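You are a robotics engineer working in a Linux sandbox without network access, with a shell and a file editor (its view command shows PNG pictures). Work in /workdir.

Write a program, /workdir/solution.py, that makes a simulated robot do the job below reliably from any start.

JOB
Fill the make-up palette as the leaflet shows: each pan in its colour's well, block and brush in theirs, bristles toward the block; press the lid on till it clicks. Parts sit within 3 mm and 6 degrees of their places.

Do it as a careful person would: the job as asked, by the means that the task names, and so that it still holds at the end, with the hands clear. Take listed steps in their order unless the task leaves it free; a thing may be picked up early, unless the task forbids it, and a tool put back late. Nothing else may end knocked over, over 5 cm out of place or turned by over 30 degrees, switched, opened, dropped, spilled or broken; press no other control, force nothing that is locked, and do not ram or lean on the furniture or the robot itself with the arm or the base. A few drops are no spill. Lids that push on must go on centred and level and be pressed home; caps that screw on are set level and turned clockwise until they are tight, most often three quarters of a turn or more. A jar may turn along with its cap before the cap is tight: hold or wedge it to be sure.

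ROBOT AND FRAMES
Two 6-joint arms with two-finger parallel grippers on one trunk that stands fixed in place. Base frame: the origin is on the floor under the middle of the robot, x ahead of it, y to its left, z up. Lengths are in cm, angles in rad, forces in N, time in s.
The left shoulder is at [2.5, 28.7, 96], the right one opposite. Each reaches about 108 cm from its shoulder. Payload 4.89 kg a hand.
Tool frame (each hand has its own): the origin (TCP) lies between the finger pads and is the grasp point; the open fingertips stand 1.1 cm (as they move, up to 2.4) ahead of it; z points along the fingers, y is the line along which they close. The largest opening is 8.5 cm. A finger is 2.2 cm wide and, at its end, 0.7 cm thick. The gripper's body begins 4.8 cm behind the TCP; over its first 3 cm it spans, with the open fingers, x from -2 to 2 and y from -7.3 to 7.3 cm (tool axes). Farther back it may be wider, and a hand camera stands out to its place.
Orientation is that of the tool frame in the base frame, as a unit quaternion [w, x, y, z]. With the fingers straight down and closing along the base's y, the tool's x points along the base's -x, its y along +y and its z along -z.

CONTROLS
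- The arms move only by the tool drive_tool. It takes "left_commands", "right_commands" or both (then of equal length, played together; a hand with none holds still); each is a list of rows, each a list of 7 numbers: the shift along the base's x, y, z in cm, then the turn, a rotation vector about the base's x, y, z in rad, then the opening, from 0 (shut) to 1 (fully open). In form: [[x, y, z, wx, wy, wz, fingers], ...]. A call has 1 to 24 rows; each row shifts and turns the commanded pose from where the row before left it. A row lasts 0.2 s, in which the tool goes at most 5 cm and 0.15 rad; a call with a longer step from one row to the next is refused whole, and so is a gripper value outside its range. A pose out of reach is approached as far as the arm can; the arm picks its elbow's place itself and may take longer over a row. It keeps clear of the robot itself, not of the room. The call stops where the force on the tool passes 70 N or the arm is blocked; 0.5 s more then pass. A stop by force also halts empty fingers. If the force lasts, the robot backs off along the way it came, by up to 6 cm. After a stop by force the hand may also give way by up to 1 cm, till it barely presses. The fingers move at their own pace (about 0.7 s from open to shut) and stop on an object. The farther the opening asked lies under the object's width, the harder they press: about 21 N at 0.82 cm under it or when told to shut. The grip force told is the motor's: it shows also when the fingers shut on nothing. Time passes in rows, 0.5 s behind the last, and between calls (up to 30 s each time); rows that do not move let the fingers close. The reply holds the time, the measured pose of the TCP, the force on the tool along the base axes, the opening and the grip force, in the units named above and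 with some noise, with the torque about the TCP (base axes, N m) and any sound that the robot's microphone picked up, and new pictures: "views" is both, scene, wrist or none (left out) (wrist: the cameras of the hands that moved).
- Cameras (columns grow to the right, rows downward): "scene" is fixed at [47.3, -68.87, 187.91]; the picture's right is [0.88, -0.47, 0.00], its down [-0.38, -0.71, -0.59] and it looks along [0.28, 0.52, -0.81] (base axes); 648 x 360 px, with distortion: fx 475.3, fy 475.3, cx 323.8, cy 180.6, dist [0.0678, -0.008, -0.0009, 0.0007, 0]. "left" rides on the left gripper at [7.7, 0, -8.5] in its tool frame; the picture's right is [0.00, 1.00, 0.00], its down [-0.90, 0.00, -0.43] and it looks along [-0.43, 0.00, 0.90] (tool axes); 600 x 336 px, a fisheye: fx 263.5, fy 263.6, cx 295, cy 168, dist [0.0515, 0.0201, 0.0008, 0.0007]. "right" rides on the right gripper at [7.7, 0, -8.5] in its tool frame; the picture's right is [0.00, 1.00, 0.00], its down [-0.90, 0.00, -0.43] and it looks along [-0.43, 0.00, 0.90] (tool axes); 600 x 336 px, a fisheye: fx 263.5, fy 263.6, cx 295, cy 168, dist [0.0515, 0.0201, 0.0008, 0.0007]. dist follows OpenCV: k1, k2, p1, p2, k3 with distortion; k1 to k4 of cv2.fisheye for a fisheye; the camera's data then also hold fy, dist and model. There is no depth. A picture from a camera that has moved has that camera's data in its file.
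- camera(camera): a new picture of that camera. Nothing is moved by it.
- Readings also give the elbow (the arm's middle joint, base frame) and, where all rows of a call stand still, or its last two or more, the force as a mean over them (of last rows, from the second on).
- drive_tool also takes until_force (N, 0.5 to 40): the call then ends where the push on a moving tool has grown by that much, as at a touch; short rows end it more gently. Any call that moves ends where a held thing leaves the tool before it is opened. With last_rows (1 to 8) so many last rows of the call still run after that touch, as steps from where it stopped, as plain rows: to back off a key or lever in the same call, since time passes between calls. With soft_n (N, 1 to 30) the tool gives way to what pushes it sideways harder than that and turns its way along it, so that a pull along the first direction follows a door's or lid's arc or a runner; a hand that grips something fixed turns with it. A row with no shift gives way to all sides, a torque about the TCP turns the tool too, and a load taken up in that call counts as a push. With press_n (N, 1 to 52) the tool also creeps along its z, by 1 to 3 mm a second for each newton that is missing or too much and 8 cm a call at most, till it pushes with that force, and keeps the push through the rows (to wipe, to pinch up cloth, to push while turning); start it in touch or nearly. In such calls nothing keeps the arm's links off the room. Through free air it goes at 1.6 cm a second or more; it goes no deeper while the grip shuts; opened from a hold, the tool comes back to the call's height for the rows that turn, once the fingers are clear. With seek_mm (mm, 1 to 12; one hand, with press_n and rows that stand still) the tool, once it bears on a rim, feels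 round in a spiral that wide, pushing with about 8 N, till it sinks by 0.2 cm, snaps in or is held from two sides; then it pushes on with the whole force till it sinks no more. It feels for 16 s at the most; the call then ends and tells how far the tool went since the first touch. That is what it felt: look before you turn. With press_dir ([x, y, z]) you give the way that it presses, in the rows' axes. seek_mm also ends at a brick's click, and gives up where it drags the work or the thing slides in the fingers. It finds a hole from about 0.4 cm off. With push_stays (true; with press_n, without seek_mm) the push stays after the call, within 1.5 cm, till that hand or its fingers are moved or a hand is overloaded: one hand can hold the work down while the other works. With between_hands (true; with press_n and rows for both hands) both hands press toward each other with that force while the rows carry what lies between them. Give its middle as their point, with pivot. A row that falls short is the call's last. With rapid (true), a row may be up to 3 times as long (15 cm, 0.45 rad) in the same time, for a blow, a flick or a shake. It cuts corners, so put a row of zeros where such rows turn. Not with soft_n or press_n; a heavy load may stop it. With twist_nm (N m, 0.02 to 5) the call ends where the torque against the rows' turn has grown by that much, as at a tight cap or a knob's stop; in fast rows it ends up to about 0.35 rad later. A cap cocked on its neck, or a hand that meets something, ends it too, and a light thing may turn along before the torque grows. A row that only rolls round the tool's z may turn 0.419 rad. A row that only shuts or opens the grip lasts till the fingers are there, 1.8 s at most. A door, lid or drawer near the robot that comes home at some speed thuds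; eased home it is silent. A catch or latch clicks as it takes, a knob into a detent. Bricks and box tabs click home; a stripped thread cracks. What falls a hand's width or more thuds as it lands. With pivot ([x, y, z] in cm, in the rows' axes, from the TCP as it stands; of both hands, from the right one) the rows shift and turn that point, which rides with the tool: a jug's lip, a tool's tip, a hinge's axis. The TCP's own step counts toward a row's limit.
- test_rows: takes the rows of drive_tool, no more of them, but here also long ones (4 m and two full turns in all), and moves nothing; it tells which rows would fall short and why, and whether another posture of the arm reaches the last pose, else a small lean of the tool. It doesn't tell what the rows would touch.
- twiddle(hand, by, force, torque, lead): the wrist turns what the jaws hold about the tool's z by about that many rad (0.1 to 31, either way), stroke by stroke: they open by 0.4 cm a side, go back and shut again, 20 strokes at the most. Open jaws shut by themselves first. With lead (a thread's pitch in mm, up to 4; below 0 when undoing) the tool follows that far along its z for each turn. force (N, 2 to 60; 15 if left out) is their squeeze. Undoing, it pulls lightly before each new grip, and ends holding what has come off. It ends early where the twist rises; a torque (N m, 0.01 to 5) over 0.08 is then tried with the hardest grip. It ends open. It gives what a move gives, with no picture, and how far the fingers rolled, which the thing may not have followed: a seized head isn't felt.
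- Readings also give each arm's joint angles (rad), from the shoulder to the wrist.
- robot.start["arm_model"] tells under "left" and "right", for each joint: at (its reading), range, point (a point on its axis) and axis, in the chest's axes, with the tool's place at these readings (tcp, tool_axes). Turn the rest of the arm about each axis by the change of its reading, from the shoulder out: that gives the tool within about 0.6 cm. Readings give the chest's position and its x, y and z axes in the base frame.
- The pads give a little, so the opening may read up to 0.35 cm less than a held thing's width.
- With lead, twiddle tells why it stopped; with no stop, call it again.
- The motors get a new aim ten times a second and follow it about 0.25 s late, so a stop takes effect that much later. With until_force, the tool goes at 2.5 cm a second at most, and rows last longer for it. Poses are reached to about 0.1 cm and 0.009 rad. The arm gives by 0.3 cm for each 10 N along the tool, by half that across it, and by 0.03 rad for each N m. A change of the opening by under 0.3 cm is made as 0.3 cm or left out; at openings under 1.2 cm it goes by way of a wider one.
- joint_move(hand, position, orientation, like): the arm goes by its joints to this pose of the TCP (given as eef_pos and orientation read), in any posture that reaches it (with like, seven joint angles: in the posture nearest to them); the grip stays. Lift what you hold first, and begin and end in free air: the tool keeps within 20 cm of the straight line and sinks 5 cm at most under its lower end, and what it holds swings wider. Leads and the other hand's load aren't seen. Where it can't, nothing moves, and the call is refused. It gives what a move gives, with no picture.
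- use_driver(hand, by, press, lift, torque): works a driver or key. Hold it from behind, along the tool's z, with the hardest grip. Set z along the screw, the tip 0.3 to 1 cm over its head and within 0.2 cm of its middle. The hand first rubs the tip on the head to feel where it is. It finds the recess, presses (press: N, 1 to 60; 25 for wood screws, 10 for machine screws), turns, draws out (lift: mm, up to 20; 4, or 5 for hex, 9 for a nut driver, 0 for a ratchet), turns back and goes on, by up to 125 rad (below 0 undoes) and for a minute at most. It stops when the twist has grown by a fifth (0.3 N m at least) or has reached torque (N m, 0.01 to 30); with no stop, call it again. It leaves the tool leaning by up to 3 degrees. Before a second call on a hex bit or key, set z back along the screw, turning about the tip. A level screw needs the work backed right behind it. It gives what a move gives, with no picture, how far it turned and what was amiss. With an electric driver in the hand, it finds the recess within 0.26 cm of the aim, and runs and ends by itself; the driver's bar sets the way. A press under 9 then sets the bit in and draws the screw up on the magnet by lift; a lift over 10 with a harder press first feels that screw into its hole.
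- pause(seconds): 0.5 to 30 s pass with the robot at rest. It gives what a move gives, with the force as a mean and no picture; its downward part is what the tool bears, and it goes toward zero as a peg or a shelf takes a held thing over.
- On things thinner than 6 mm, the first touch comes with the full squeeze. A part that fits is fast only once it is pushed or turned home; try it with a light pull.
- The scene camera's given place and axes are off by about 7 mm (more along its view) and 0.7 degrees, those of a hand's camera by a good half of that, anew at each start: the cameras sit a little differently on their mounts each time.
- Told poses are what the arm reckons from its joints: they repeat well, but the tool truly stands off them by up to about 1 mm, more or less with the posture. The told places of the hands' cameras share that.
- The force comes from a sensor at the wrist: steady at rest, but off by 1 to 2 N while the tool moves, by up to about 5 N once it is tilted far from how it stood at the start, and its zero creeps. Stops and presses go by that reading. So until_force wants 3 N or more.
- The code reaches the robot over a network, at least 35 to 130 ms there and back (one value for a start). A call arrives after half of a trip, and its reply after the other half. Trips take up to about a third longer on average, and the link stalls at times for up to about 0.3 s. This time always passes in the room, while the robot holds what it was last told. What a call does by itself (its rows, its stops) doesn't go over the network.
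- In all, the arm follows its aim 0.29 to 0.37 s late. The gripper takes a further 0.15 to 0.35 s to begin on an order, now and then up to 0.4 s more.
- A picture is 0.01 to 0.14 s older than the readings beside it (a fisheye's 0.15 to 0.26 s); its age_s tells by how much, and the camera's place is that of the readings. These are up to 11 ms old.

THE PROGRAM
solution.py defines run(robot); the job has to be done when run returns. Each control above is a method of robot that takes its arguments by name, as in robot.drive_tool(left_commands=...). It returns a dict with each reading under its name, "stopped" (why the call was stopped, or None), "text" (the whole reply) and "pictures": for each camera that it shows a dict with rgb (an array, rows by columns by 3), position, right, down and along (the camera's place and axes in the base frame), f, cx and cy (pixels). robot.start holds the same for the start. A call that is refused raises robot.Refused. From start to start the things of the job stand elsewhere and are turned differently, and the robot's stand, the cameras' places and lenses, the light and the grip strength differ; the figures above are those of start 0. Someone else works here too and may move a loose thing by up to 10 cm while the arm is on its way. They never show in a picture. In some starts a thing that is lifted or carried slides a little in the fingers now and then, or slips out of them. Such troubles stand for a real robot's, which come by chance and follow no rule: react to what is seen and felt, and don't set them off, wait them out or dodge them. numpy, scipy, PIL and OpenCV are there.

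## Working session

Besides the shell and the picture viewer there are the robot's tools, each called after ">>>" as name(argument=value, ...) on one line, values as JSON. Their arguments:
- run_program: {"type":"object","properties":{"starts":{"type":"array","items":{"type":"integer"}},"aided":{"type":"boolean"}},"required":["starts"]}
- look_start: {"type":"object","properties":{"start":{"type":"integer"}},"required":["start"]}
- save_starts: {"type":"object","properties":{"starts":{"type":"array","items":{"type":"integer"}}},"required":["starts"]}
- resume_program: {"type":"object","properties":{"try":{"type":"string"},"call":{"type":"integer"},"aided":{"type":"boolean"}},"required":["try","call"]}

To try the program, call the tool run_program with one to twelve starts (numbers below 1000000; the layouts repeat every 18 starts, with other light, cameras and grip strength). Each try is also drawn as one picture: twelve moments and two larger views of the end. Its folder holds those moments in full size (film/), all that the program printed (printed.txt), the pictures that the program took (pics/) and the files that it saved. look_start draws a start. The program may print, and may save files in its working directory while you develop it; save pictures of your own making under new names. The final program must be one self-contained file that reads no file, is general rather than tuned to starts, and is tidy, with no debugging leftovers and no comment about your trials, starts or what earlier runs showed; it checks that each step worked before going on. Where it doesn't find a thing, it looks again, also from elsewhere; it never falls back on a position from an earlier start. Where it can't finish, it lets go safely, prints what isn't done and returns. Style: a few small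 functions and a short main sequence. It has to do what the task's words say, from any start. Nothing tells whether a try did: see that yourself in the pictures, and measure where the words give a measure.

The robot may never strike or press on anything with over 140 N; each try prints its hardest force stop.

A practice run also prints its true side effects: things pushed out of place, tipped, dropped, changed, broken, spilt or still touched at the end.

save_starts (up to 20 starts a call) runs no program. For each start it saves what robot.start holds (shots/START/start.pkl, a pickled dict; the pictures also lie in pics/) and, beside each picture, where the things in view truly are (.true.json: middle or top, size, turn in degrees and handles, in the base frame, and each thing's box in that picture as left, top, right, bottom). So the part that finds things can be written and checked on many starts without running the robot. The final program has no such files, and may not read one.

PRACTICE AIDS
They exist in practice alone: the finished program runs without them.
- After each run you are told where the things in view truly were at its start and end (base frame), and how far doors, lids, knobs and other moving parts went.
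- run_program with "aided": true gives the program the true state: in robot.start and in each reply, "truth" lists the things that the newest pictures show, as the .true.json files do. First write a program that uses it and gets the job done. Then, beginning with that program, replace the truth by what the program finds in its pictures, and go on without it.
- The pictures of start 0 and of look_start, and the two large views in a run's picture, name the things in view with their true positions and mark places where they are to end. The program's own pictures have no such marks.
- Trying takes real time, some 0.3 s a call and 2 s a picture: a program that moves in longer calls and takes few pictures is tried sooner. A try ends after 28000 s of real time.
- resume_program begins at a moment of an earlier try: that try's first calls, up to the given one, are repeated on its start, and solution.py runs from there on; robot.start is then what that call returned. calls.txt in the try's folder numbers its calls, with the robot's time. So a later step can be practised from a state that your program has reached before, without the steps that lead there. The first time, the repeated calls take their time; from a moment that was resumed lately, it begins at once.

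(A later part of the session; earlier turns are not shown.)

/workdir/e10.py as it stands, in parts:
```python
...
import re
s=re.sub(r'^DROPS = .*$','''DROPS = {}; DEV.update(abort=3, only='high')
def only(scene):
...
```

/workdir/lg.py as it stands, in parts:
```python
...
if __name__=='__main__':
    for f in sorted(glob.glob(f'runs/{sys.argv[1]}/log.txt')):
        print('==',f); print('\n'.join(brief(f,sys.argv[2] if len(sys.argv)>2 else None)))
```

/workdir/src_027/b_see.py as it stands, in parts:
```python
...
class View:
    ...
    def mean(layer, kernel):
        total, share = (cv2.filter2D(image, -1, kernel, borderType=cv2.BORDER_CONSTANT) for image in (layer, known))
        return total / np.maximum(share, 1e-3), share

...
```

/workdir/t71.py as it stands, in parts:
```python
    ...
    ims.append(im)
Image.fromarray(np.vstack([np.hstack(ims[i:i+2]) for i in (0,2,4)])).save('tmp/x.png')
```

>>> run_program(starts=[111,93,3,80,76], aided=true)

```text
start 111: the program ran to its end; ended at 217 s after 71 calls; force stops 0; side effects: none; picture: runs/029_start111/film.png
truly, at the start (base frame, cm): palette case middle [88.6, 13.0, 75.0], turned -93.0 degrees; white pan middle [74.7, -14.0, 75.0], turned -77.0 degrees; beige pan middle [81.7, 49.1, 74.6], turned -172.0 degrees; brown pan middle [84.8, -23.4, 74.6], turned 154.0 degrees; black pan middle [84.8, 39.4, 75.0], turned -136.0 degrees; yellow pan middle [73.6, 41.5, 75.0], turned 19.0 degrees; orange pan middle [78.9, -25.8, 74.6], turned 45.0 degrees; red pan middle [86.9, 33.2, 75.0], turned -81.0 degrees; pink pan middle [81.1, -9.2, 75.0], turned -100.0 degrees; green pan middle [96.8, -3.7, 74.6], turned -150.0 degrees; teal pan middle [81.1, 33.2, 75.0], turned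 -89.0 degrees; blue pan middle [75.3, 33.2, 75.0], turned -78.0 degrees; purple pan middle [75.3, -9.2, 75.0], turned -91.0 degrees; blending block middle [92.3, 31.1, 75.1], turned 90.0 degrees; lip brush middle [97.5, -12.1, 74.6], turned 175.0 degrees; palette lid middle [68.4, 13.5, 75.9], turned -83.0 degrees
truly, at the end (base frame, cm): palette case middle [88.6, 13.0, 75.0], turned -93.0 degrees; white pan middle [74.7, -14.0, 75.0], turned -77.0 degrees; beige pan middle [81.7, 49.1, 74.6], turned -172.0 degrees; brown pan middle [84.8, -23.4, 74.6], turned 154.0 degrees; black pan middle [84.8, 39.4, 75.0], turned -136.0 degrees; yellow pan middle [89.2, 22.4, 75.4], turned -4.0 degrees; orange pan middle [78.9, -25.8, 74.6], turned 45.0 degrees; red pan middle [86.9, 33.2, 75.0], turned -81.0 degrees; pink pan middle [81.1, -9.2, 75.0], turned -100.0 degrees; green pan middle [84.8, 22.6, 75.4], turned -94.0 degrees; teal pan middle [81.1, 33.2, 75.0], turned -89.0 degrees; blue pan middle [75.3, 33.2, 75.0], turned -78.0 degrees; purple pan middle [75.3, -9.2, 75.0], turned -91.0 degrees; blending block middle [91.9, 4.2, 75.5], turned 87.0 degrees; lip brush middle [97.5, -12.1, 74.6], turned 175.0 degrees; palette lid middle [68.4, 13.5, 75.9], turned -83.0 degrees
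Not in place: black, brown, beige, white, pink, red, orange, purple, blue, teal, brush, lid

start 93: the program ran to its end; ended at 236 s after 77 calls; force stops 0; side effects: none; picture: runs/029_start93/film.png
truly, at the start (base frame, cm): palette case middle [88.6, 13.0, 75.0], turned -93.0 degrees; white pan middle [74.7, -14.0, 75.0], turned -77.0 degrees; beige pan middle [81.7, 49.1, 74.6], turned -172.0 degrees; brown pan middle [84.8, -23.4, 74.6], turned 154.0 degrees; black pan middle [84.8, 39.4, 75.0], turned -136.0 degrees; yellow pan middle [73.6, 41.5, 75.0], turned 19.0 degrees; orange pan middle [78.9, -25.8, 74.6], turned 45.0 degrees; red pan middle [86.9, 33.2, 75.0], turned -81.0 degrees; pink pan middle [81.1, -9.2, 75.0], turned -100.0 degrees; green pan middle [96.8, -3.7, 74.6], turned -150.0 degrees; teal pan middle [81.1, 33.2, 75.0], turned -89.0 degrees; blue pan middle [75.3, 33.2, 75.0], turned -78.0 degrees; purple pan middle [75.3, -9.2, 75.0], turned -91.0 degrees; blending block middle [92.3, 31.1, 75.1], turned 90.0 degrees; lip brush middle [97.5, -12.1, 74.6], turned 175.0 degrees; palette lid middle [68.4, 13.5, 75.9], turned -83.0 degrees
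truly, at the end (base frame, cm): palette case middle [88.7, 13.1, 75.0], turned -93.0 degrees; white pan middle [74.7, -14.0, 75.0], turned -77.0 degrees; beige pan middle [81.7, 49.1, 74.6], turned -172.0 degrees; brown pan middle [84.8, -23.4, 74.6], turned 154.0 degrees; black pan middle [84.8, 39.5, 75.0], turned -136.0 degrees; yellow pan middle [89.1, 22.5, 75.4], turned 87.0 degrees; orange pan middle [78.9, -25.8, 74.6], turned 45.0 degrees; red pan middle [86.9, 33.3, 75.0], turned -81.0 degrees; pink pan middle [81.1, -9.2, 75.0], turned -100.0 degrees; green pan middle [84.8, 22.6, 75.4], turned -93.0 degrees; teal pan middle [81.1, 33.3, 75.0], turned -88.0 degrees; blue pan middle [75.3, 33.2, 75.0], turned -78.0 degrees; purple pan middle [75.3, -9.2, 75.0], turned -91.0 degrees; blending block middle [92.0, 4.4, 75.5], turned 87.0 degrees; lip brush middle [97.5, -12.1, 74.6], turned 175.0 degrees; palette lid middle [68.4, 13.5, 75.9], turned -83.0 degrees
Not in place: black, brown, beige, white, pink, red, orange, purple, blue, teal, brush, lid

start 3: the program ran to its end; ended at 211 s after 71 calls; force stops 0; side effects: none; picture: runs/029_start3/film.png
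truly, at the start (base frame, cm): palette case middle [88.6, 13.0, 75.0], turned -93.0 degrees; white pan middle [74.7, -14.0, 75.0], turned -77.0 degrees; beige pan middle [81.7, 49.1, 74.6], turned -172.0 degrees; brown pan middle [84.8, -23.4, 74.6], turned 154.0 degrees; black pan middle [84.8, 39.4, 75.0], turned -136.0 degrees; yellow pan middle [73.6, 41.5, 75.0], turned 19.0 degrees; orange pan middle [78.9, -25.8, 74.6], turned 45.0 degrees; red pan middle [86.9, 33.2, 75.0], turned -81.0 degrees; pink pan middle [81.1, -9.2, 75.0], turned -100.0 degrees; green pan middle [96.8, -3.7, 74.6], turned -150.0 degrees; teal pan middle [81.1, 33.2, 75.0], turned -89.0 degrees; blue pan middle [75.3, 33.2, 75.0], turned -78.0 degrees; purple pan middle [75.3, -9.2, 75.0], turned -91.0 degrees; blending block middle [92.3, 31.1, 75.1], turned 90.0 degrees; lip brush middle [97.5, -12.1, 74.6], turned 175.0 degrees; palette lid middle [68.4, 13.5, 75.9], turned -83.0 degrees
truly, at the end (base frame, cm): palette case middle [88.7, 13.0, 75.0], turned -93.0 degrees; white pan middle [74.7, -14.0, 75.0], turned -77.0 degrees; beige pan middle [81.7, 49.1, 74.6], turned -172.0 degrees; brown pan middle [84.8, -23.4, 74.6], turned 154.0 degrees; black pan middle [84.8, 39.4, 75.0], turned -136.0 degrees; yellow pan middle [89.2, 22.4, 75.4], turned -3.0 degrees; orange pan middle [78.9, -25.8, 74.6], turned 45.0 degrees; red pan middle [86.9, 33.2, 75.0], turned -81.0 degrees; pink pan middle [81.1, -9.2, 75.0], turned -100.0 degrees; green pan middle [84.8, 22.6, 75.4], turned -93.0 degrees; teal pan middle [81.1, 33.2, 75.0], turned -89.0 degrees; blue pan middle [75.3, 33.2, 75.0], turned -78.0 degrees; purple pan middle [75.3, -9.2, 75.0], turned -91.0 degrees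; blending block middle [92.0, 4.2, 75.5], turned 87.0 degrees; lip brush middle [97.5, -12.1, 74.6], turned 175.0 degrees; palette lid middle [68.4, 13.5, 75.9], turned -83.0 degrees
Not in place: black, brown, beige, white, pink, red, orange, purple, blue, teal, brush, lid

start 80: the program ran to its end; ended at 194 s after 63 calls; force stops 0; side effects: none; picture: runs/029_start80/film.png
truly, at the start (base frame, cm): palette case middle [93.4, 14.2, 75.0], turned -90.0 degrees; white pan middle [82.6, -23.9, 74.6], turned 49.0 degrees; beige pan middle [79.2, 48.8, 74.6], turned 93.0 degrees; brown pan middle [79.7, -13.6, 75.0], turned -108.0 degrees; black pan middle [90.4, 46.9, 74.6], turned 76.0 degrees; yellow pan middle [87.0, 40.7, 75.0], turned -98.0 degrees; orange pan middle [89.3, -24.4, 74.6], turned 124.0 degrees; red pan middle [97.1, 31.1, 75.0], turned -14.0 degrees; pink pan middle [86.1, -9.2, 75.0], turned -100.0 degrees; green pan middle [91.9, -9.2, 75.0], turned -79.0 degrees; teal pan middle [92.7, 42.4, 75.0], turned 93.0 degrees; blue pan middle [80.3, 33.2, 75.0], turned -78.0 degrees; purple pan middle [80.3, -9.2, 75.0], turned -91.0 degrees; blending block middle [104.5, 38.2, 74.8], turned -167.0 degrees; lip brush middle [96.8, -12.3, 75.0], turned -6.0 degrees; palette lid middle [74.3, 11.5, 75.9], turned -83.0 degrees
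truly, at the end (base frame, cm): palette case middle [93.4, 14.3, 75.0], turned -90.0 degrees; white pan middle [82.6, -23.9, 74.6], turned 49.0 degrees; beige pan middle [79.2, 48.8, 74.6], turned 93.0 degrees; brown pan middle [79.7, -13.6, 75.0], turned -108.0 degrees; black pan middle [97.9, 10.5, 75.4], turned 0.0 degrees; yellow pan middle [87.0, 40.7, 75.0], turned -98.0 degrees; orange pan middle [89.3, -24.4, 74.6], turned 124.0 degrees; red pan middle [93.4, 14.9, 75.4], turned 0.0 degrees; pink pan middle [86.1, -9.2, 75.0], turned -100.0 degrees; green pan middle [91.9, -9.2, 75.0], turned -79.0 degrees; teal pan middle [89.0, 19.3, 75.4], turned 0.0 degrees; blue pan middle [80.3, 33.2, 75.0], turned -78.0 degrees; purple pan middle [80.3, -9.2, 75.0], turned -91.0 degrees; blending block middle [104.5, 38.2, 74.8], turned -167.0 degrees; lip brush middle [96.8, -12.3, 75.0], turned -6.0 degrees; palette lid middle [74.3, 11.5, 75.9], turned -83.0 degrees
Not in place: brown, beige, white, pink, orange, yellow, purple, blue, green, brush, block, lid

start 76: the program ran to its end; ended at 224 s after 72 calls; force stops 0; side effects: none; picture: runs/029_start76/film.png
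truly, at the start (base frame, cm): palette case middle [87.6, 22.3, 75.0], turned -88.0 degrees; white pan middle [86.8, -10.7, 75.0], turned 13.0 degrees; beige pan middle [81.1, 49.8, 75.0], turned -90.0 degrees; brown pan middle [77.4, -11.6, 75.6], turned 176.0 degrees; black pan middle [84.4, 56.8, 74.6], turned -49.0 degrees; yellow pan middle [73.8, 50.9, 75.0], turned 49.0 degrees; orange pan middle [88.7, -0.2, 75.0], turned -113.0 degrees; red pan middle [89.8, 41.1, 75.0], turned -88.0 degrees; pink pan middle [80.2, -4.9, 75.0], turned -10.0 degrees; green pan middle [101.9, -4.3, 74.6], turned -73.0 degrees; teal pan middle [81.1, 43.2, 75.0], turned -89.0 degrees; blue pan middle [75.0, 41.0, 75.0], turned -81.0 degrees; purple pan middle [80.2, -10.6, 75.0], turned -2.0 degrees; blending block middle [92.7, 47.4, 75.1], turned -175.0 degrees; lip brush middle [83.3, 5.8, 75.0], turned 84.0 degrees; palette lid middle [67.8, 24.6, 75.9], turned -90.0 degrees
truly, at the end (base frame, cm): palette case middle [87.8, 22.3, 75.0], turned -87.0 degrees; white pan middle [86.8, -10.7, 75.0], turned 13.0 degrees; beige pan middle [81.1, 49.8, 75.0], turned -90.0 degrees; brown pan middle [92.2, 23.1, 75.4], turned -177.0 degrees; black pan middle [92.4, 18.8, 75.4], turned 3.0 degrees; yellow pan middle [87.3, 31.7, 75.4], turned -87.0 degrees; orange pan middle [88.7, -0.2, 75.0], turned -113.0 degrees; red pan middle [89.8, 41.1, 75.0], turned -88.0 degrees; pink pan middle [80.2, -4.9, 75.0], turned -10.0 degrees; green pan middle [101.9, -4.3, 74.6], turned -73.0 degrees; teal pan middle [81.1, 43.2, 75.0], turned -89.0 degrees; blue pan middle [75.0, 41.0, 75.0], turned -81.0 degrees; purple pan middle [80.2, -10.6, 75.0], turned -2.0 degrees; blending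 block middle [92.7, 47.4, 75.1], turned -175.0 degrees; lip brush middle [83.3, 5.8, 75.0], turned 84.0 degrees; palette lid middle [67.8, 24.6, 75.9], turned -90.0 degrees
Not in place: beige, white, pink, red, orange, purple, blue, teal, green, brush, block, lid
```

```bash
cd /workdir; nproc; for f in runs/029*/log.txt; do echo == $f; grep -E 'NOTE|MOVE|down|narrow|deeper| gap |held| in \[|TROUBLE' $f | cut -c1-150; done
```

```text
2
== runs/029_start111/log.txt
 28   78s NOTE near [('yellow', np.float64(-0.12)), ('block', np.float64(0.14)), ('green', np.float64(0.73))]
 28   78s MOVE yellow  L25/19>-3c3.7
 32  119s  down [-0.02 -0.03 -0.01] [-0.3  0.3 -0.3] False [0.5, 0.0, -0.6]
 33  120s  gap 2.79 33.5 [0.4, 0.1, -0.6]
 34  123s  held 1.00 [ 0.05 -0.03 -0.  ] [ 0.  -0.1  0. ] E[-0.04  0.02 -0.02] 0 gap 2.79
 36  128s  in [0.02 0.01 0.02] [ 0.2  0.  -0.2] True [-0.3, 0.6, 0.9]
 38  131s MOVE block  L10/0>-3c3.3
 41  140s  down [ 0.    0.04 -0.04] [ 0.4 -0.1 -0.1] False [-0.3, 0.3, -0.3]
 42  142s  narrow 4.08 0.1 [-0.2, 0.3, -0.2]
 43  143s  deeper [-0.04 -0.06  0.11] [-0.1  0.2 -0.2] False [-0.7, 0.4, 1.5]
 44  145s  gap 3.48 15.5 [-0.3, 0.2, 3.9]
 45  148s  held 0.98 [ 0.07 -0.06 -0.  ] [-0.   0.1  0. ] E[-0.07 -0.    0.09] 1 tilt1 gap 3.48
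 47  152s  in [-0.03 -0.02  0.05] [ 0.1 -0.3 -0.2] True [0.7, 0.1, 0.7]
 49  156s MOVE green  R20/30>27c2.2 relay
 53  170s  down [-0.06 -0.07  0.04] [ 0. -0. -0.] False [-0.3, -0.6, -0.1]
 54  172s  gap 2.79 39.7 [-0.3, -0.5, 0.1]
 55  175s  held 1.00 [-0.01  0.07  0.  ] [-0.   0.8 -0. ] E[-0.06  0.13  0.07] -1 gap 2.79
 56  180s  in [-0.06  0.08  0.06] [-0.2 -0.1  0.2] True [0.3, -0.5, 0.7]
 58  184s MOVE green  L0/-63>-3c0.2
 62  195s  down [-0.02  0.02 -0.04] [ 0.   0.3 -0.3] False [-0.7, 0.1, -0.2]
 63  197s  gap 2.79 40.4 [-0.8, -0.1, -0.1]
 64  200s  held 1.00 [-0.12 -0.01 -0.  ] [-0.   0.6  0. ] E[-0.17  0.02  0.01] 1 gap 2.79
 66  204s  in [-0.07  0.02  0.43] [ 0.  -0.1  0.3] True [-0.9, -0.4, 0.2]
 68  211s  in [0.05 0.02 0.06] [ 0.  -0.1 -0.3] True [0.2, 0.8, 0.2]
== runs/029_start3/log.txt
 28   76s NOTE near [('yellow', np.float64(-0.14)), ('block', np.float64(0.18)), ('green', np.float64(0.62))]
 28   76s MOVE yellow  L25/19>-3c3.8
 32  116s  down [-0.03  0.06  0.12] [ 0.  -0.2  0.1] False [0.2, -0.4, 0.9]
 33  118s  gap 2.81 29.6 [0.4, -0.8, 0.7]
 34  121s  held 0.92 [0.18 0.08 0.  ] [-0.  -0.4 -0. ] E[-0.03  0.02  0.01] -1 tilt2 gap 2.81
 36  125s  in [ 0.02 -0.04  0.03] [-0.2 -0.1 -0.2] True [0.5, -0.4, 1.5]
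 38  128s MOVE block  L10/0>-3c3.3
 41  138s  down [0.08 0.01 0.03] [-0.3 -0.3  0. ] False [0.7, -0.4, 0.8]
 42  140s  narrow 4.08 0.0 [0.8, -0.4, 0.8]
 43  141s  deeper [0.01 0.02 0.12] [ 0.3  0.1 -0.1] True [0.5, -0.1, 1.5]
 44  142s  gap 3.52 13.6 [-0.2, -0.8, 3.0]
 45  145s  held 1.00 [ 0.11 -0.03  0.  ] [-0.   0.6  0. ] E[ 0.04 -0.07  0.08] 0 gap 3.52
 47  150s  in [ 0.01 -0.06  0.07] [0.1 0.  0.1] True [0.9, -0.6, 1.1]
 49  153s MOVE green  R20/30>27c2.2 relay
 53  165s  down [ 0.02 -0.02  0.02] [-0.3 -0.1  0. ] False [0.6, 0.8, 0.2]
 54  167s  gap 2.81 29.0 [0.8, 0.9, 0.3]
 55  170s  held 0.89 [ 0.05 -0.08 -0.  ] [ 0.  -0.4  0. ] E[ 0.17 -0.02  0.06] 0 tilt1 gap 2.81
 56  175s  in [ 0.08 -0.02 -0.01] [-0.  -0.2 -0. ] True [0.8, 1.3, 0.6]
 58  178s MOVE green  L0/-63>-3c0.2
 62  189s  down [-0.01 -0.    0.01] [-0.2 -0.  -0.2] False [0.3, -0.1, 0.0]
 63  191s  gap 2.81 29.1 [0.5, -0.1, 0.1]
 64  194s  held 0.97 [ 0.08  0.11 -0.  ] [-0.  -0.1 -0. ] E[-0.03  0.05  0.09] 1 gap 2.81
 66  197s  in [-0.01  0.01  0.51] [-0.3  0.3 -0.2] True [-0.2, -0.2, 1.1]
 68  204s  in [ 0.05 -0.05  0.04] [ 0.1 -0.4  0.2] True [0.6, -0.1, 0.5]
== runs/029_start76/log.txt
 28   76s NOTE near [('brown', np.float64(-0.2)), ('yellow', np.float64(-0.12)), ('black', np.float64(0.31))]
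 28   76s MOVE brown  L0/-11>3c5.9
 30  115s MOVE brown  L49/-5>-27c2.0 relay
 35  129s  down [ 0.03 -0.1  -0.  ] [0.2 0.2 0. ] False [-0.5, 1.5, -1.3]
 36  131s  gap 2.8 25.2 [-0.5, 1.3, -1.6]
 37  134s  held 0.36 [-0.08 -0.01 -0.01] [ 0.  -0.2  0. ] E[-0.09  0.09  0.64] -0 tilt8 gap 2.8
 38  137s  in [-0.07 -0.02  0.79] [ 0.2 -0.1  0.2] True [0.5, 0.3, 0.6]
 40  140s MOVE brown  L-0/-27>3c0.0
 43  146s  down [-0.05 -0.02 -0.01] [-0.   0.4  0.1] False [0.8, 0.1, 0.9]
 44  147s  gap 2.8 21.3 [0.8, 0.0, 1.1]
 45  151s  held 0.94 [-0.03  0.   -0.  ] [ 0.   0.6 -0. ] E[0.09 0.08 0.09] -0 gap 2.8
 47  155s  in [-0.01  0.01  0.41] [-0.2  0.1  0.1] True [0.4, -0.2, 0.1]
 49  161s  in [-0.02 -0.01  0.07] [ 0.1 -0.1  0.1] True [0.6, 0.2, 1.1]
 51  164s MOVE yellow  L30/139>3c2.7
 54  176s  down [ 0.03  0.02 -0.02] [-0.   0.1  0.2] False [0.4, -0.3, 2.0]
 55  178s  gap 2.8 25.4 [0.2, -0.3, 2.0]
 56  184s  held 1.00 [ 0.14 -0.03  0.  ] [-0.   0.5  0. ] E[ 0.05 -0.02  0.07] 0 tilt1 gap 2.8
 58  188s  in [-0.06 -0.05  0.06] [ 0.1 -0.3 -0.2] True [-0.1, 0.5, -0.2]
 60  192s MOVE black  L20/-49>3c3.7
 63  202s  down [ 0.03 -0.05 -0.04] [ 0.1 -0.3  0.2] False [0.2, 0.6, -0.6]
 64  203s  gap 2.8 20.6 [0.0, 0.4, -0.4]
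 65  207s  held 1.00 [-0.03 -0.03 -0.  ] [0.  0.2 0. ] E[0.02 0.03 0.03] -0 gap 2.8
 67  210s  in [-0.06  0.03  0.46] [-0.1  0.   0.3] True [-0.5, 0.7, -0.4]
 69  217s  in [0.06 0.03 0.05] [-0.1  0.  -0.2] True [0.0, 0.9, 0.1]
== runs/029_start80/log.txt
 28   78s NOTE near [('teal', np.float64(0.3)), ('red', np.float64(0.51)), ('black', np.float64(0.74))]
 28   78s MOVE teal  L0/92>0c0.4
 32  120s  down [ 0.   -0.03  0.03] [-0.2 -0.  -0.2] False [0.1, 0.2, -0.1]
 33  121s  gap 2.79 36.4 [0.2, 0.3, 0.3]
 34  125s  held 0.97 [-0.19 -0.12 -0.  ] [0.  0.2 0. ] E[-0.2  -0.04  0.38] 0 gap 2.79
 36  129s  in [ 0.02 -0.05  0.78] [-0.2  0.2  0. ] True [0.0, 0.1, 0.1]
 36  129s  held 1.00 [ 0.   -0.11  0.  ] [0.  0.6 0. ] E[-0.21 -0.03  1.3 ] 0 gap 2.79
 38  133s  in [-0.    0.02 -0.  ] [ 0.1 -0.2 -0.1] True [1.0, 0.0, 0.8]
 40  137s MOVE red  L5/-13>0c5.8
 43  146s  down [0.02 0.02 0.02] [-0.2  0.2 -0.1] False [0.4, -0.1, -0.5]
 44  148s  narrow 2.89 0.1 [0.3, -0.1, -0.3]
 45  149s  deeper [ 0.05 -0.03  0.24] [ 0.1 -0.2 -0.2] False [0.6, -0.3, -0.3]
 46  150s  gap 2.79 35.6 [0.4, -0.1, -0.1]
 47  153s  held 1.00 [ 0.01 -0.1  -0.  ] [ 0.  -0.9  0. ] E[0.05 0.   0.1 ] 0 gap 2.79
 49  158s  in [-0.02 -0.05  0.06] [-0.  -0.   0.3] True [0.4, 0.1, 0.4]
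 51  161s MOVE black  L20/76>0c0.8
 54  169s  down [0.04 0.   0.05] [-0.1  0.2 -0.2] False [0.3, -0.9, -0.3]
 55  171s  gap 2.79 44.5 [0.6, -0.7, -0.6]
 56  175s  held 1.00 [ 0.05 -0.05  0.  ] [-0.   0.9  0. ] E[-0.01  0.03  0.1 ] 0 gap 2.79
 58  179s  in [-0.02  0.01  0.46] [-0.2  0.1  0.1] True [0.8, -0.1, -0.9]
 60  186s  in [ 0.   -0.01  0.07] [ 0.1 -0.1 -0.1] True [1.0, 0.1, 0.0]
== runs/029_start93/log.txt
 29   79s NOTE near [('yellow', np.float64(-0.16)), ('block', np.float64(0.15)), ('green', np.float64(0.58))]
 29   79s MOVE yellow  L30/19>-3c4.0
 33  121s MOVE yellow  L0/-69>-3c0.4
 36  129s  down [-0.    0.04 -0.02] [-0.   0.2  0.1] False [0.0, 0.0, 0.2]
 37  132s  gap 2.79 20.0 [-0.2, -0.1, 0.0]
 38  135s  held 0.86 [-0.04  0.05 -0.  ] [ 0.   0.5 -0. ] E[-0.04 -0.04  0.08] -0 gap 2.79
 40  139s  in [0.04 0.01 0.45] [ 0.1  0.1 -0.1] True [-0.7, 0.0, 0.9]
 42  146s  in [-0.01  0.02  0.08] [ 0.1 -0.3  0.4] True [0.0, -0.2, 0.7]
 44  149s MOVE block  L10/0>-3c3.3
 47  159s  down [0.04 0.07 0.01] [-0.2  0.   0.2] False [0.1, -0.3, 0.5]
 48  161s  narrow 4.12 0.1 [0.0, -0.2, 0.7]
 49  162s  deeper [-0.02 -0.03  0.11] [ 0.3  0.2 -0.3] False [0.2, -0.6, 1.7]
 50  164s  gap 3.59 9.1 [-0.2, -1.7, 3.0]
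 51  166s  held 0.90 [ 0.05 -0.05 -0.  ] [0.  0.3 0. ] E[-0.12 -0.22  0.16] 0 tilt1 gap 3.57
 53  171s  in [-0.02 -0.    0.07] [0.  0.1 0. ] True [0.1, -0.6, 1.4]
 55  174s MOVE green  R20/30>27c2.2 relay
 59  188s  down [ 0.04 -0.    0.07] [-0.2 -0.1  0.1] False [-0.2, 0.1, 0.3]
 60  190s  gap 2.79 18.8 [0.0, 0.0, 0.3]
 61  193s  held 0.97 [-0.01  0.08  0.  ] [ 0.   1.3 -0. ] E[0.07 0.13 0.07] 0 gap 2.79
 62  198s  in [-0.    0.1   0.02] [-0.3  0.1  0.2] True [0.0, -0.1, 1.5]
 64  202s MOVE green  L0/-63>-3c0.2
 68  213s  down [-0.   -0.01  0.08] [-0.1 -0.2 -0.3] False [0.0, -0.1, 0.1]
 69  215s  gap 2.79 19.2 [-0.3, -0.4, 0.6]
 70  219s  held 1.00 [-0.01  0.07 -0.  ] [-0.   0.4 -0. ] E[-0.11 -0.03  0.07] 0 gap 2.79
 72  223s  in [-0.02  0.01  0.46] [-0.3  0.  -0. ] True [-0.7, -0.3, 1.0]
 74  230s  in [-0.02 -0.01  0.06] [ 0.2 -0.1 -0. ] True [-0.3, 0.0, 0.7]
```

```bash
cd /workdir; cat > t74.py <<'E'
import sys,glob,numpy as np,cv2
from PIL import Image
ims=[]
for d in sorted(glob.glob(f'runs/{sys.argv[1]}')):
    F=sorted(glob.glob(d+'/film/*.png'))
    A=[np.array(Image.open(f).convert('L')).astype(float) for f in F]
    h,w=A[0].shape; box=np.s_[int(.22*h):int(.95*h),int(.2*w):int(.88*w)]
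    last=A[-1][box]; first=min((a[box] for a in A[:5]),key=lambda a:np.abs(a-last).mean())
    im=np.dstack([first,last,last]).astype(np.uint8).copy()
    cv2.putText(im,d[5:],(3,14),0,.5,(255,255,0),1); ims.append(im)
while len(ims)%4: ims.append(ims[0]*0)
Image.fromarray(np.vstack([np.hstack(ims[i:i+4]) for i in range(0,len(ims),4)])).save('tmp/x.png')
E
python3 t74.py '02[79]*'
```

```text
(no output)
```

View /workdir/tmp/x.png

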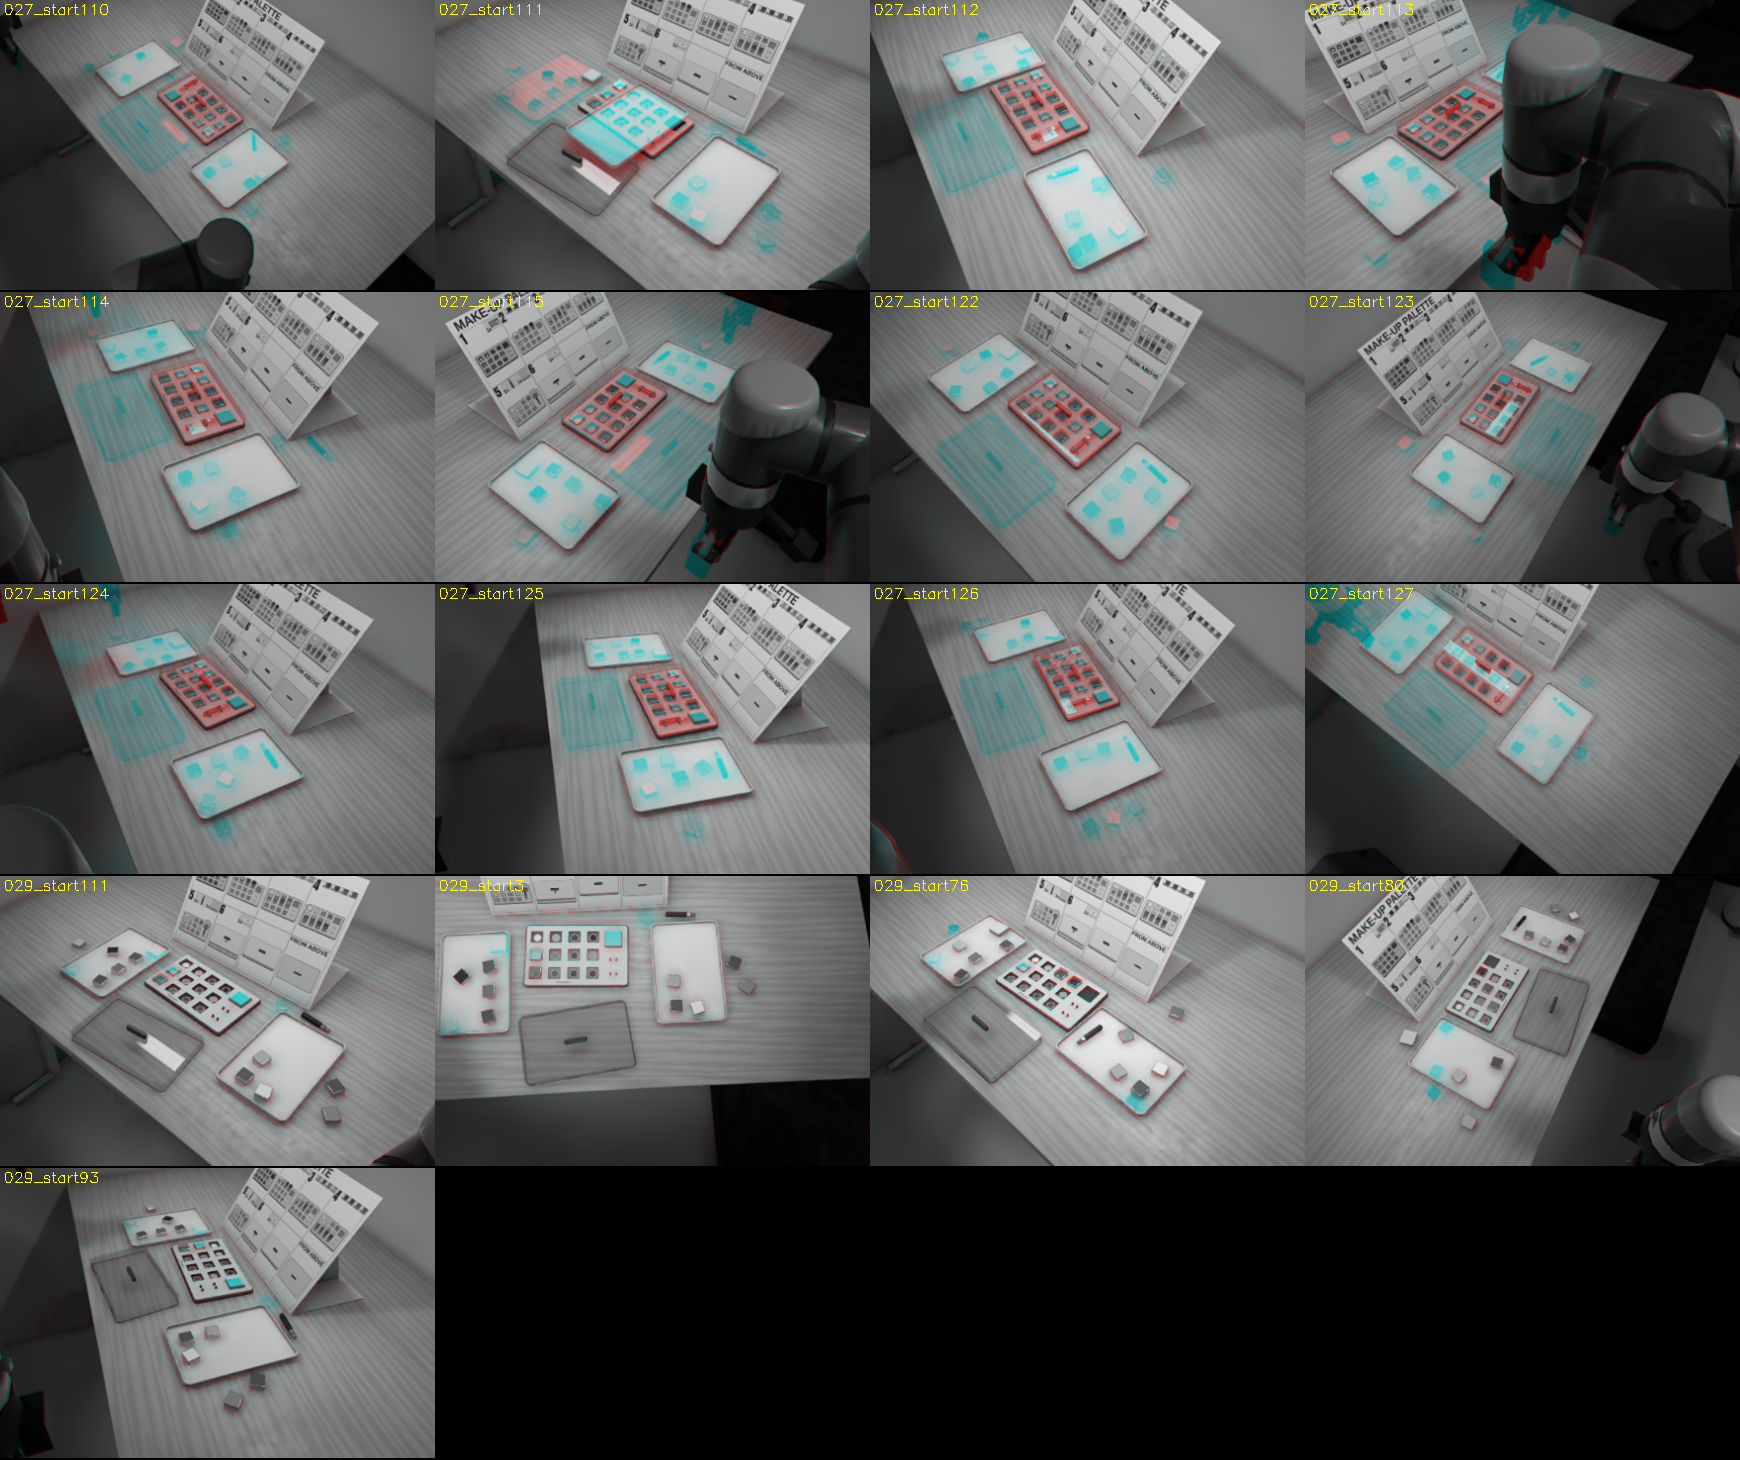

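```bash
cd /workdir; ls runs/027_start114/pics | grep png | tail -48 | tr '\n' ' '; python3 - <<'E'
from PIL import Image, ImageDraw
import numpy as np,glob
P=sorted(glob.glob('runs/027_start114/pics/*.png'))[-42:-6]
ims=[]
for n in P:
    im=Image.open(n).convert('RGB').resize((300,168)); ImageDraw.Draw(im).text((5,5),n.split('/')[-1],fill=(255,255,0)); ims.append(np.array(im))
Image.fromarray(np.vstack([np.hstack(ims[i:i+6]) for i in range(0,36,6)])).save('tmp/x.png')
E
```

```text
136_left.png 140_left.png 147_left.png 149_right.png 150_right.png 155_right.png 161_right.png 164_left.png 168_left.png 175_left.png 176_left.png 180_left.png 185_left.png 187_right.png 192_right.png 198_right.png 199_right.png 207_left.png 208_left.png 209_left.png 211_left.png 212_left.png 213_left.png 215_right.png 216_right.png 217_right.png 219_right.png 220_right.png 221_right.png 222_right.png 223_right.png 227_right.png 231_right.png 233_left.png 238_left.png 242_left.png 244_left.png 248_left.png 252_left.png 253_left.png 258_left.png 264_left.png 265_left.png 266_left.png 267_left.png 269_left.png 273_left.png 280_left.png 
```

View /workdir/tmp/x.png

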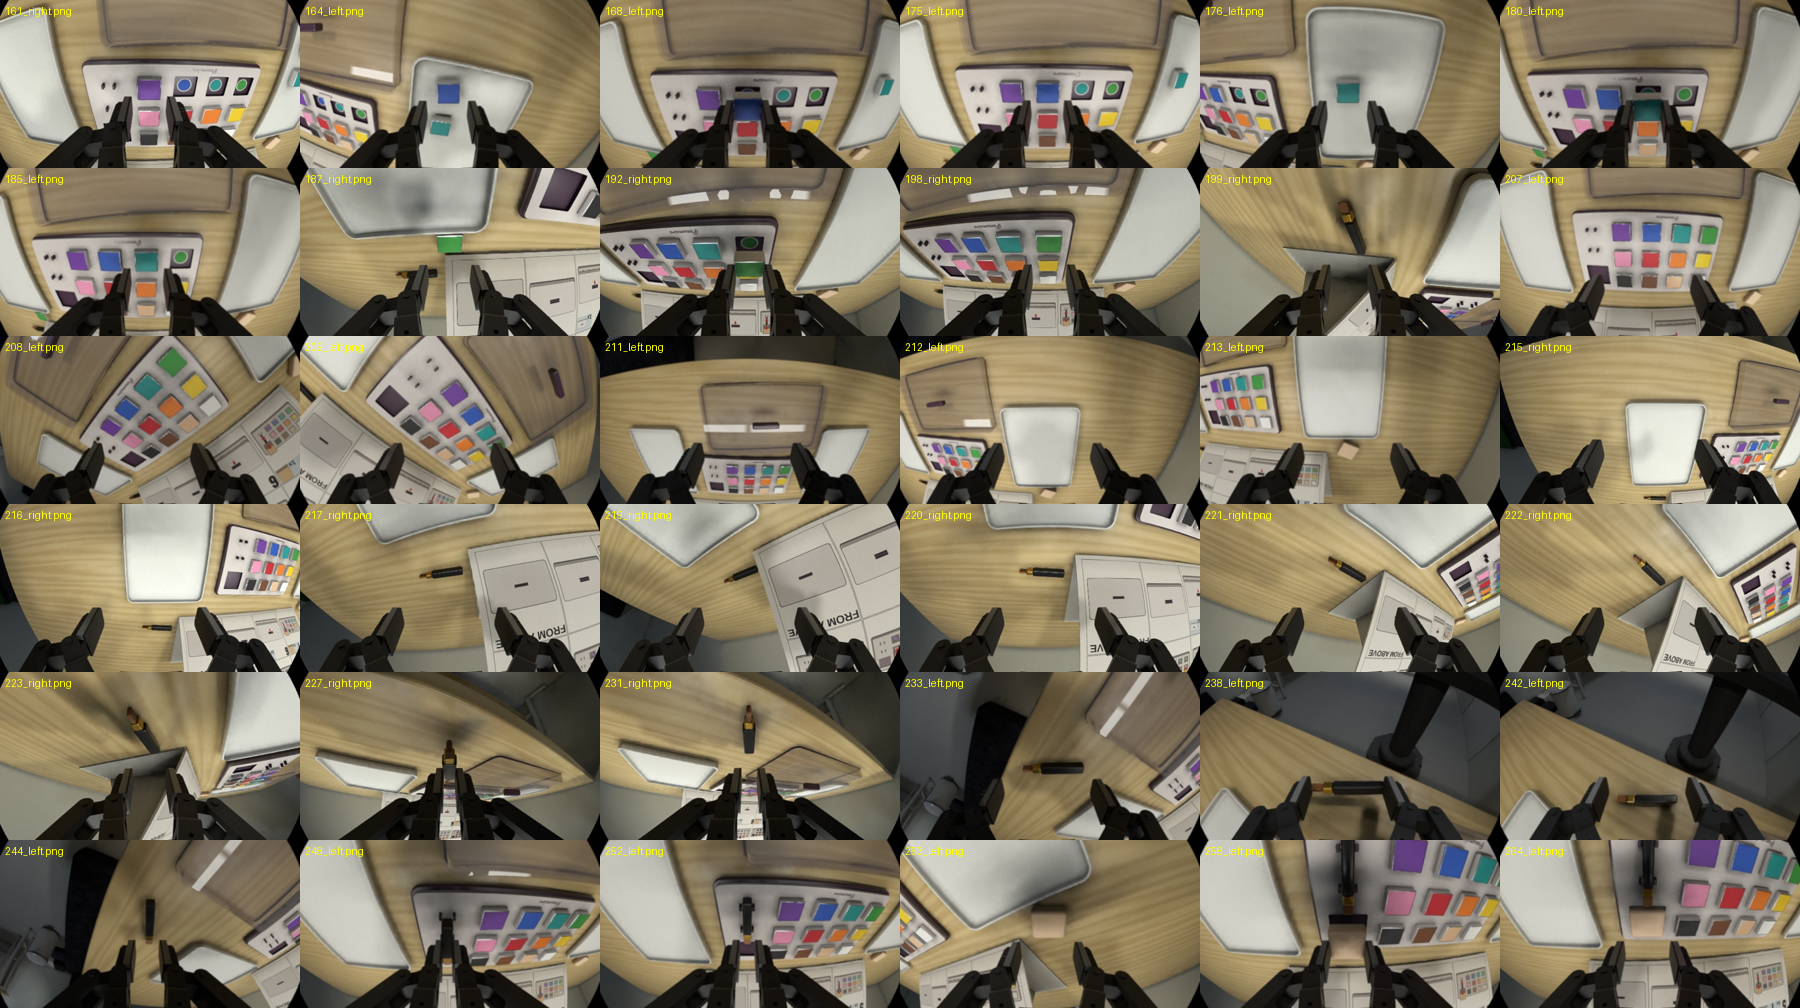

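```bash
cd /workdir; for d in runs/0[12]*; do n=${d##*start}; if [ $((n % 18)) = 6 ] && [ -f $d/log.txt ]; then python3 lg.py ${d#runs/} 'brush' | cut -c1-260; fi; done; sed -n '160,175p' runs/027_start114/calls.txt
```

```text
== runs/014_start24/log.txt
166 472s brush R34/89>29c7.6[tw-20 ro15] relay g1.08 h0.59/-0.32 i0.1
175 496s brush L0/-151>-1c0.7 -brush brush:1.00/0.75,0.11 g0.99 i0.84 i0.06
== runs/017_start42/log.txt
161 439s brush R34/88>27c8.5[tw-20 ro15] relay g1.03 h0.61/-0.26 i-0.04
170 462s brush L20/-153>-3c1.6 case:1.00/-0.36,-0.11 h0.52/0.09 i0.85 i0.85 i0.05 case:0.97/-0.34,-0.1
== runs/018_start60/log.txt
37 130s brush R34/88>28c13.0[tw-20 ro15] relay g1.08 i0.08
46 153s brush L10/-62>28c3.3w ROLL-58 g7.2 i-0.06
56 180s brush L20/-62>-2c1.2 -brush brush:0.95/-0.04,0.28 g1.2 i0.03
65 200s brush R10/29>-2c3.2w ROLL-58 -brush g7.2 i-0.07
75 225s brush L20/-92>-2c1.3 i0.82 i0.02
== runs/020_start78/log.txt
159 453s brush R29/86>29c12.7[tw-20 ro15] relay g1.03 i0.09
168 477s brush L20/-151>-1c1.6 i0.07
== runs/023_start96/log.txt

160 444.7 s drive_tool
161 446.1 s drive_tool
162 448.1 s drive_tool
163 455.3 s drive_tool
164 457.3 s drive_tool
165 459.3 s drive_tool
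166 461.0 s drive_tool
167 462.6 s drive_tool
168 463.6 s drive_tool
169 467.4 s drive_tool
170 471.2 s drive_tool
171 475.0 s drive_tool
172 479.3 s drive_tool
173 482.1 s drive_tool
174 484.9 s drive_tool
175 487.2 s drive_tool
```

```bash
cd /workdir; sed -i "s/^DROPS = .*/DROPS = {}; DEV.update(abort=5, only=['brush'])/" src/dev.py; python3 mk.py
```

```text
1685 lines
```

>>> run_program(starts=[114,6,96,60], aided=true)

```text
start 114: the program ran to its end; ended at 321 s after 94 calls; force stops 0; side effects: none; picture: runs/030_start114/film.png
truly, at the start (base frame, cm): palette case middle [86.8, 5.8, 75.0], turned -91.0 degrees; white pan middle [75.3, -20.8, 75.0], turned -77.0 degrees; beige pan middle [74.0, 34.0, 75.0], turned -38.0 degrees; brown pan middle [78.0, -27.4, 74.6], turned -106.0 degrees; black pan middle [86.9, 34.8, 75.0], turned -103.0 degrees; yellow pan middle [71.6, 41.9, 74.6], turned 33.0 degrees; orange pan middle [82.7, -21.9, 75.0], turned 124.0 degrees; red pan middle [86.9, 28.2, 75.0], turned -81.0 degrees; pink pan middle [81.1, -14.2, 75.0], turned -100.0 degrees; green pan middle [97.1, -13.3, 74.6], turned 88.0 degrees; teal pan middle [81.1, 28.2, 75.0], turned -89.0 degrees; blue pan middle [75.3, 28.2, 75.0], turned -78.0 degrees; purple pan middle [75.3, -14.2, 75.0], turned -91.0 degrees; blending block middle [98.8, 33.0, 74.8], turned 63.0 degrees; lip brush middle [104.6, -19.0, 74.6], turned -172.0 degrees; palette lid middle [69.3, 9.4, 75.9], turned -88.0 degrees
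truly, at the end (base frame, cm): palette case middle [89.8, 5.8, 75.0], turned -90.0 degrees; white pan middle [75.3, -20.8, 75.0], turned -77.0 degrees; beige pan middle [74.0, 34.0, 75.0], turned -38.0 degrees; brown pan middle [78.0, -27.4, 74.6], turned -106.0 degrees; black pan middle [86.9, 34.8, 75.0], turned -103.0 degrees; yellow pan middle [71.6, 41.9, 74.6], turned 33.0 degrees; orange pan middle [82.7, -21.9, 75.0], turned 124.0 degrees; red pan middle [86.9, 28.2, 75.0], turned -81.0 degrees; pink pan middle [81.1, -14.2, 75.0], turned -100.0 degrees; green pan middle [97.1, -13.3, 74.6], turned 88.0 degrees; teal pan middle [81.1, 28.2, 75.0], turned -89.0 degrees; blue pan middle [75.3, 28.2, 75.0], turned -78.0 degrees; purple pan middle [75.3, -14.2, 75.0], turned -91.0 degrees; blending block middle [98.8, 33.0, 74.8], turned 63.0 degrees; lip brush middle [87.5, -2.9, 75.8], turned -90.0 degrees; palette lid middle [69.3, 9.4, 75.9], turned -88.0 degrees
Once more: the left camera could not be tuned.
Once more: the fingers did not get round the brush.
Not in place: black, brown, beige, white, pink, red, orange, yellow, purple, blue, teal, green, block, lid

start 6: the program ran to its end; ended at 173 s after 53 calls; force stops 0; side effects: none; picture: runs/030_start6/film.png
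truly, at the start (base frame, cm): palette case middle [86.8, 5.8, 75.0], turned -91.0 degrees; white pan middle [75.3, -20.8, 75.0], turned -77.0 degrees; beige pan middle [74.0, 34.0, 75.0], turned -38.0 degrees; brown pan middle [78.0, -27.4, 74.6], turned -106.0 degrees; black pan middle [86.9, 34.8, 75.0], turned -103.0 degrees; yellow pan middle [71.6, 41.9, 74.6], turned 33.0 degrees; orange pan middle [82.7, -21.9, 75.0], turned 124.0 degrees; red pan middle [86.9, 28.2, 75.0], turned -81.0 degrees; pink pan middle [81.1, -14.2, 75.0], turned -100.0 degrees; green pan middle [97.1, -13.3, 74.6], turned 88.0 degrees; teal pan middle [81.1, 28.2, 75.0], turned -89.0 degrees; blue pan middle [75.3, 28.2, 75.0], turned -78.0 degrees; purple pan middle [75.3, -14.2, 75.0], turned -91.0 degrees; blending block middle [98.8, 33.0, 74.8], turned 63.0 degrees; lip brush middle [104.6, -19.0, 74.6], turned -172.0 degrees; palette lid middle [69.3, 9.4, 75.9], turned -88.0 degrees
truly, at the end (base frame, cm): palette case middle [86.7, 5.9, 75.0], turned -91.0 degrees; white pan middle [75.3, -20.8, 75.0], turned -77.0 degrees; beige pan middle [74.0, 34.0, 75.0], turned -38.0 degrees; brown pan middle [78.0, -27.4, 74.6], turned -106.0 degrees; black pan middle [86.9, 34.8, 75.0], turned -103.0 degrees; yellow pan middle [71.6, 41.9, 74.6], turned 33.0 degrees; orange pan middle [82.7, -21.9, 75.0], turned 124.0 degrees; red pan middle [86.9, 28.2, 75.0], turned -81.0 degrees; pink pan middle [81.1, -14.2, 75.0], turned -100.0 degrees; green pan middle [97.1, -13.3, 74.6], turned 88.0 degrees; teal pan middle [81.1, 28.2, 75.0], turned -89.0 degrees; blue pan middle [75.3, 28.2, 75.0], turned -78.0 degrees; purple pan middle [75.3, -14.2, 75.0], turned -91.0 degrees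; blending block middle [98.8, 33.0, 74.8], turned 63.0 degrees; lip brush middle [84.2, -2.7, 75.8], turned -91.0 degrees; palette lid middle [69.3, 9.4, 75.9], turned -88.0 degrees
Not in place: black, brown, beige, white, pink, red, orange, yellow, purple, blue, teal, green, block, lid

start 96: the program ran to its end; ended at 175 s after 51 calls; force stops 0; side effects: none; picture: runs/030_start96/film.png
truly, at the start (base frame, cm): palette case middle [86.8, 5.8, 75.0], turned -91.0 degrees; white pan middle [75.3, -20.8, 75.0], turned -77.0 degrees; beige pan middle [74.0, 34.0, 75.0], turned -38.0 degrees; brown pan middle [78.0, -27.4, 74.6], turned -106.0 degrees; black pan middle [86.9, 34.8, 75.0], turned -103.0 degrees; yellow pan middle [71.6, 41.9, 74.6], turned 33.0 degrees; orange pan middle [82.7, -21.9, 75.0], turned 124.0 degrees; red pan middle [86.9, 28.2, 75.0], turned -81.0 degrees; pink pan middle [81.1, -14.2, 75.0], turned -100.0 degrees; green pan middle [97.1, -13.3, 74.6], turned 88.0 degrees; teal pan middle [81.1, 28.2, 75.0], turned -89.0 degrees; blue pan middle [75.3, 28.2, 75.0], turned -78.0 degrees; purple pan middle [75.3, -14.2, 75.0], turned -91.0 degrees; blending block middle [98.9, 33.0, 74.8], turned 63.0 degrees; lip brush middle [104.6, -19.1, 74.6], turned -172.0 degrees; palette lid middle [69.3, 9.4, 75.9], turned -88.0 degrees
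truly, at the end (base frame, cm): palette case middle [86.7, 5.9, 75.0], turned -92.0 degrees; white pan middle [75.3, -20.8, 75.0], turned -77.0 degrees; beige pan middle [74.0, 34.0, 75.0], turned -38.0 degrees; brown pan middle [78.0, -27.4, 74.6], turned -106.0 degrees; black pan middle [86.9, 34.8, 75.0], turned -103.0 degrees; yellow pan middle [71.6, 41.9, 74.6], turned 33.0 degrees; orange pan middle [82.7, -21.9, 75.0], turned 124.0 degrees; red pan middle [86.9, 28.2, 75.0], turned -81.0 degrees; pink pan middle [81.1, -14.2, 75.0], turned -100.0 degrees; green pan middle [97.1, -13.3, 74.6], turned 88.0 degrees; teal pan middle [81.1, 28.2, 75.0], turned -89.0 degrees; blue pan middle [75.3, 28.2, 75.0], turned -78.0 degrees; purple pan middle [75.3, -14.2, 75.0], turned -91.0 degrees; blending block middle [98.9, 33.0, 74.8], turned 63.0 degrees; lip brush middle [84.3, -2.7, 75.8], turned -91.0 degrees; palette lid middle [69.3, 9.4, 75.9], turned -88.0 degrees
Not in place: black, brown, beige, white, pink, red, orange, yellow, purple, blue, teal, green, block, lid

start 60: the program ran to its end; ended at 170 s after 51 calls; force stops 0; side effects: none; picture: runs/030_start60/film.png
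truly, at the start (base frame, cm): palette case middle [86.8, 5.8, 75.0], turned -91.0 degrees; white pan middle [75.3, -20.8, 75.0], turned -77.0 degrees; beige pan middle [74.0, 34.0, 75.0], turned -38.0 degrees; brown pan middle [78.0, -27.4, 74.6], turned -106.0 degrees; black pan middle [86.9, 34.8, 75.0], turned -103.0 degrees; yellow pan middle [71.6, 41.9, 74.6], turned 33.0 degrees; orange pan middle [82.7, -21.9, 75.0], turned 124.0 degrees; red pan middle [86.9, 28.2, 75.0], turned -81.0 degrees; pink pan middle [81.1, -14.2, 75.0], turned -100.0 degrees; green pan middle [97.1, -13.3, 74.6], turned 88.0 degrees; teal pan middle [81.1, 28.2, 75.0], turned -89.0 degrees; blue pan middle [75.3, 28.2, 75.0], turned -78.0 degrees; purple pan middle [75.3, -14.2, 75.0], turned -91.0 degrees; blending block middle [98.9, 33.0, 74.8], turned 63.0 degrees; lip brush middle [104.6, -19.1, 74.6], turned -172.0 degrees; palette lid middle [69.3, 9.4, 75.9], turned -88.0 degrees
truly, at the end (base frame, cm): palette case middle [86.8, 5.9, 75.0], turned -91.0 degrees; white pan middle [75.3, -20.8, 75.0], turned -77.0 degrees; beige pan middle [74.0, 34.0, 75.0], turned -38.0 degrees; brown pan middle [78.0, -27.4, 74.6], turned -106.0 degrees; black pan middle [86.9, 34.8, 75.0], turned -103.0 degrees; yellow pan middle [71.6, 41.9, 74.6], turned 33.0 degrees; orange pan middle [82.7, -21.9, 75.0], turned 124.0 degrees; red pan middle [86.9, 28.2, 75.0], turned -81.0 degrees; pink pan middle [81.1, -14.2, 75.0], turned -100.0 degrees; green pan middle [97.1, -13.3, 74.6], turned 88.0 degrees; teal pan middle [81.1, 28.2, 75.0], turned -89.0 degrees; blue pan middle [75.3, 28.2, 75.0], turned -78.0 degrees; purple pan middle [75.3, -14.2, 75.0], turned -91.0 degrees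; blending block middle [98.9, 33.0, 74.8], turned 63.0 degrees; lip brush middle [84.2, -2.7, 75.8], turned -91.0 degrees; palette lid middle [69.3, 9.4, 75.9], turned -88.0 degrees
Not in place: black, brown, beige, white, pink, red, orange, yellow, purple, blue, teal, green, block, lid
```

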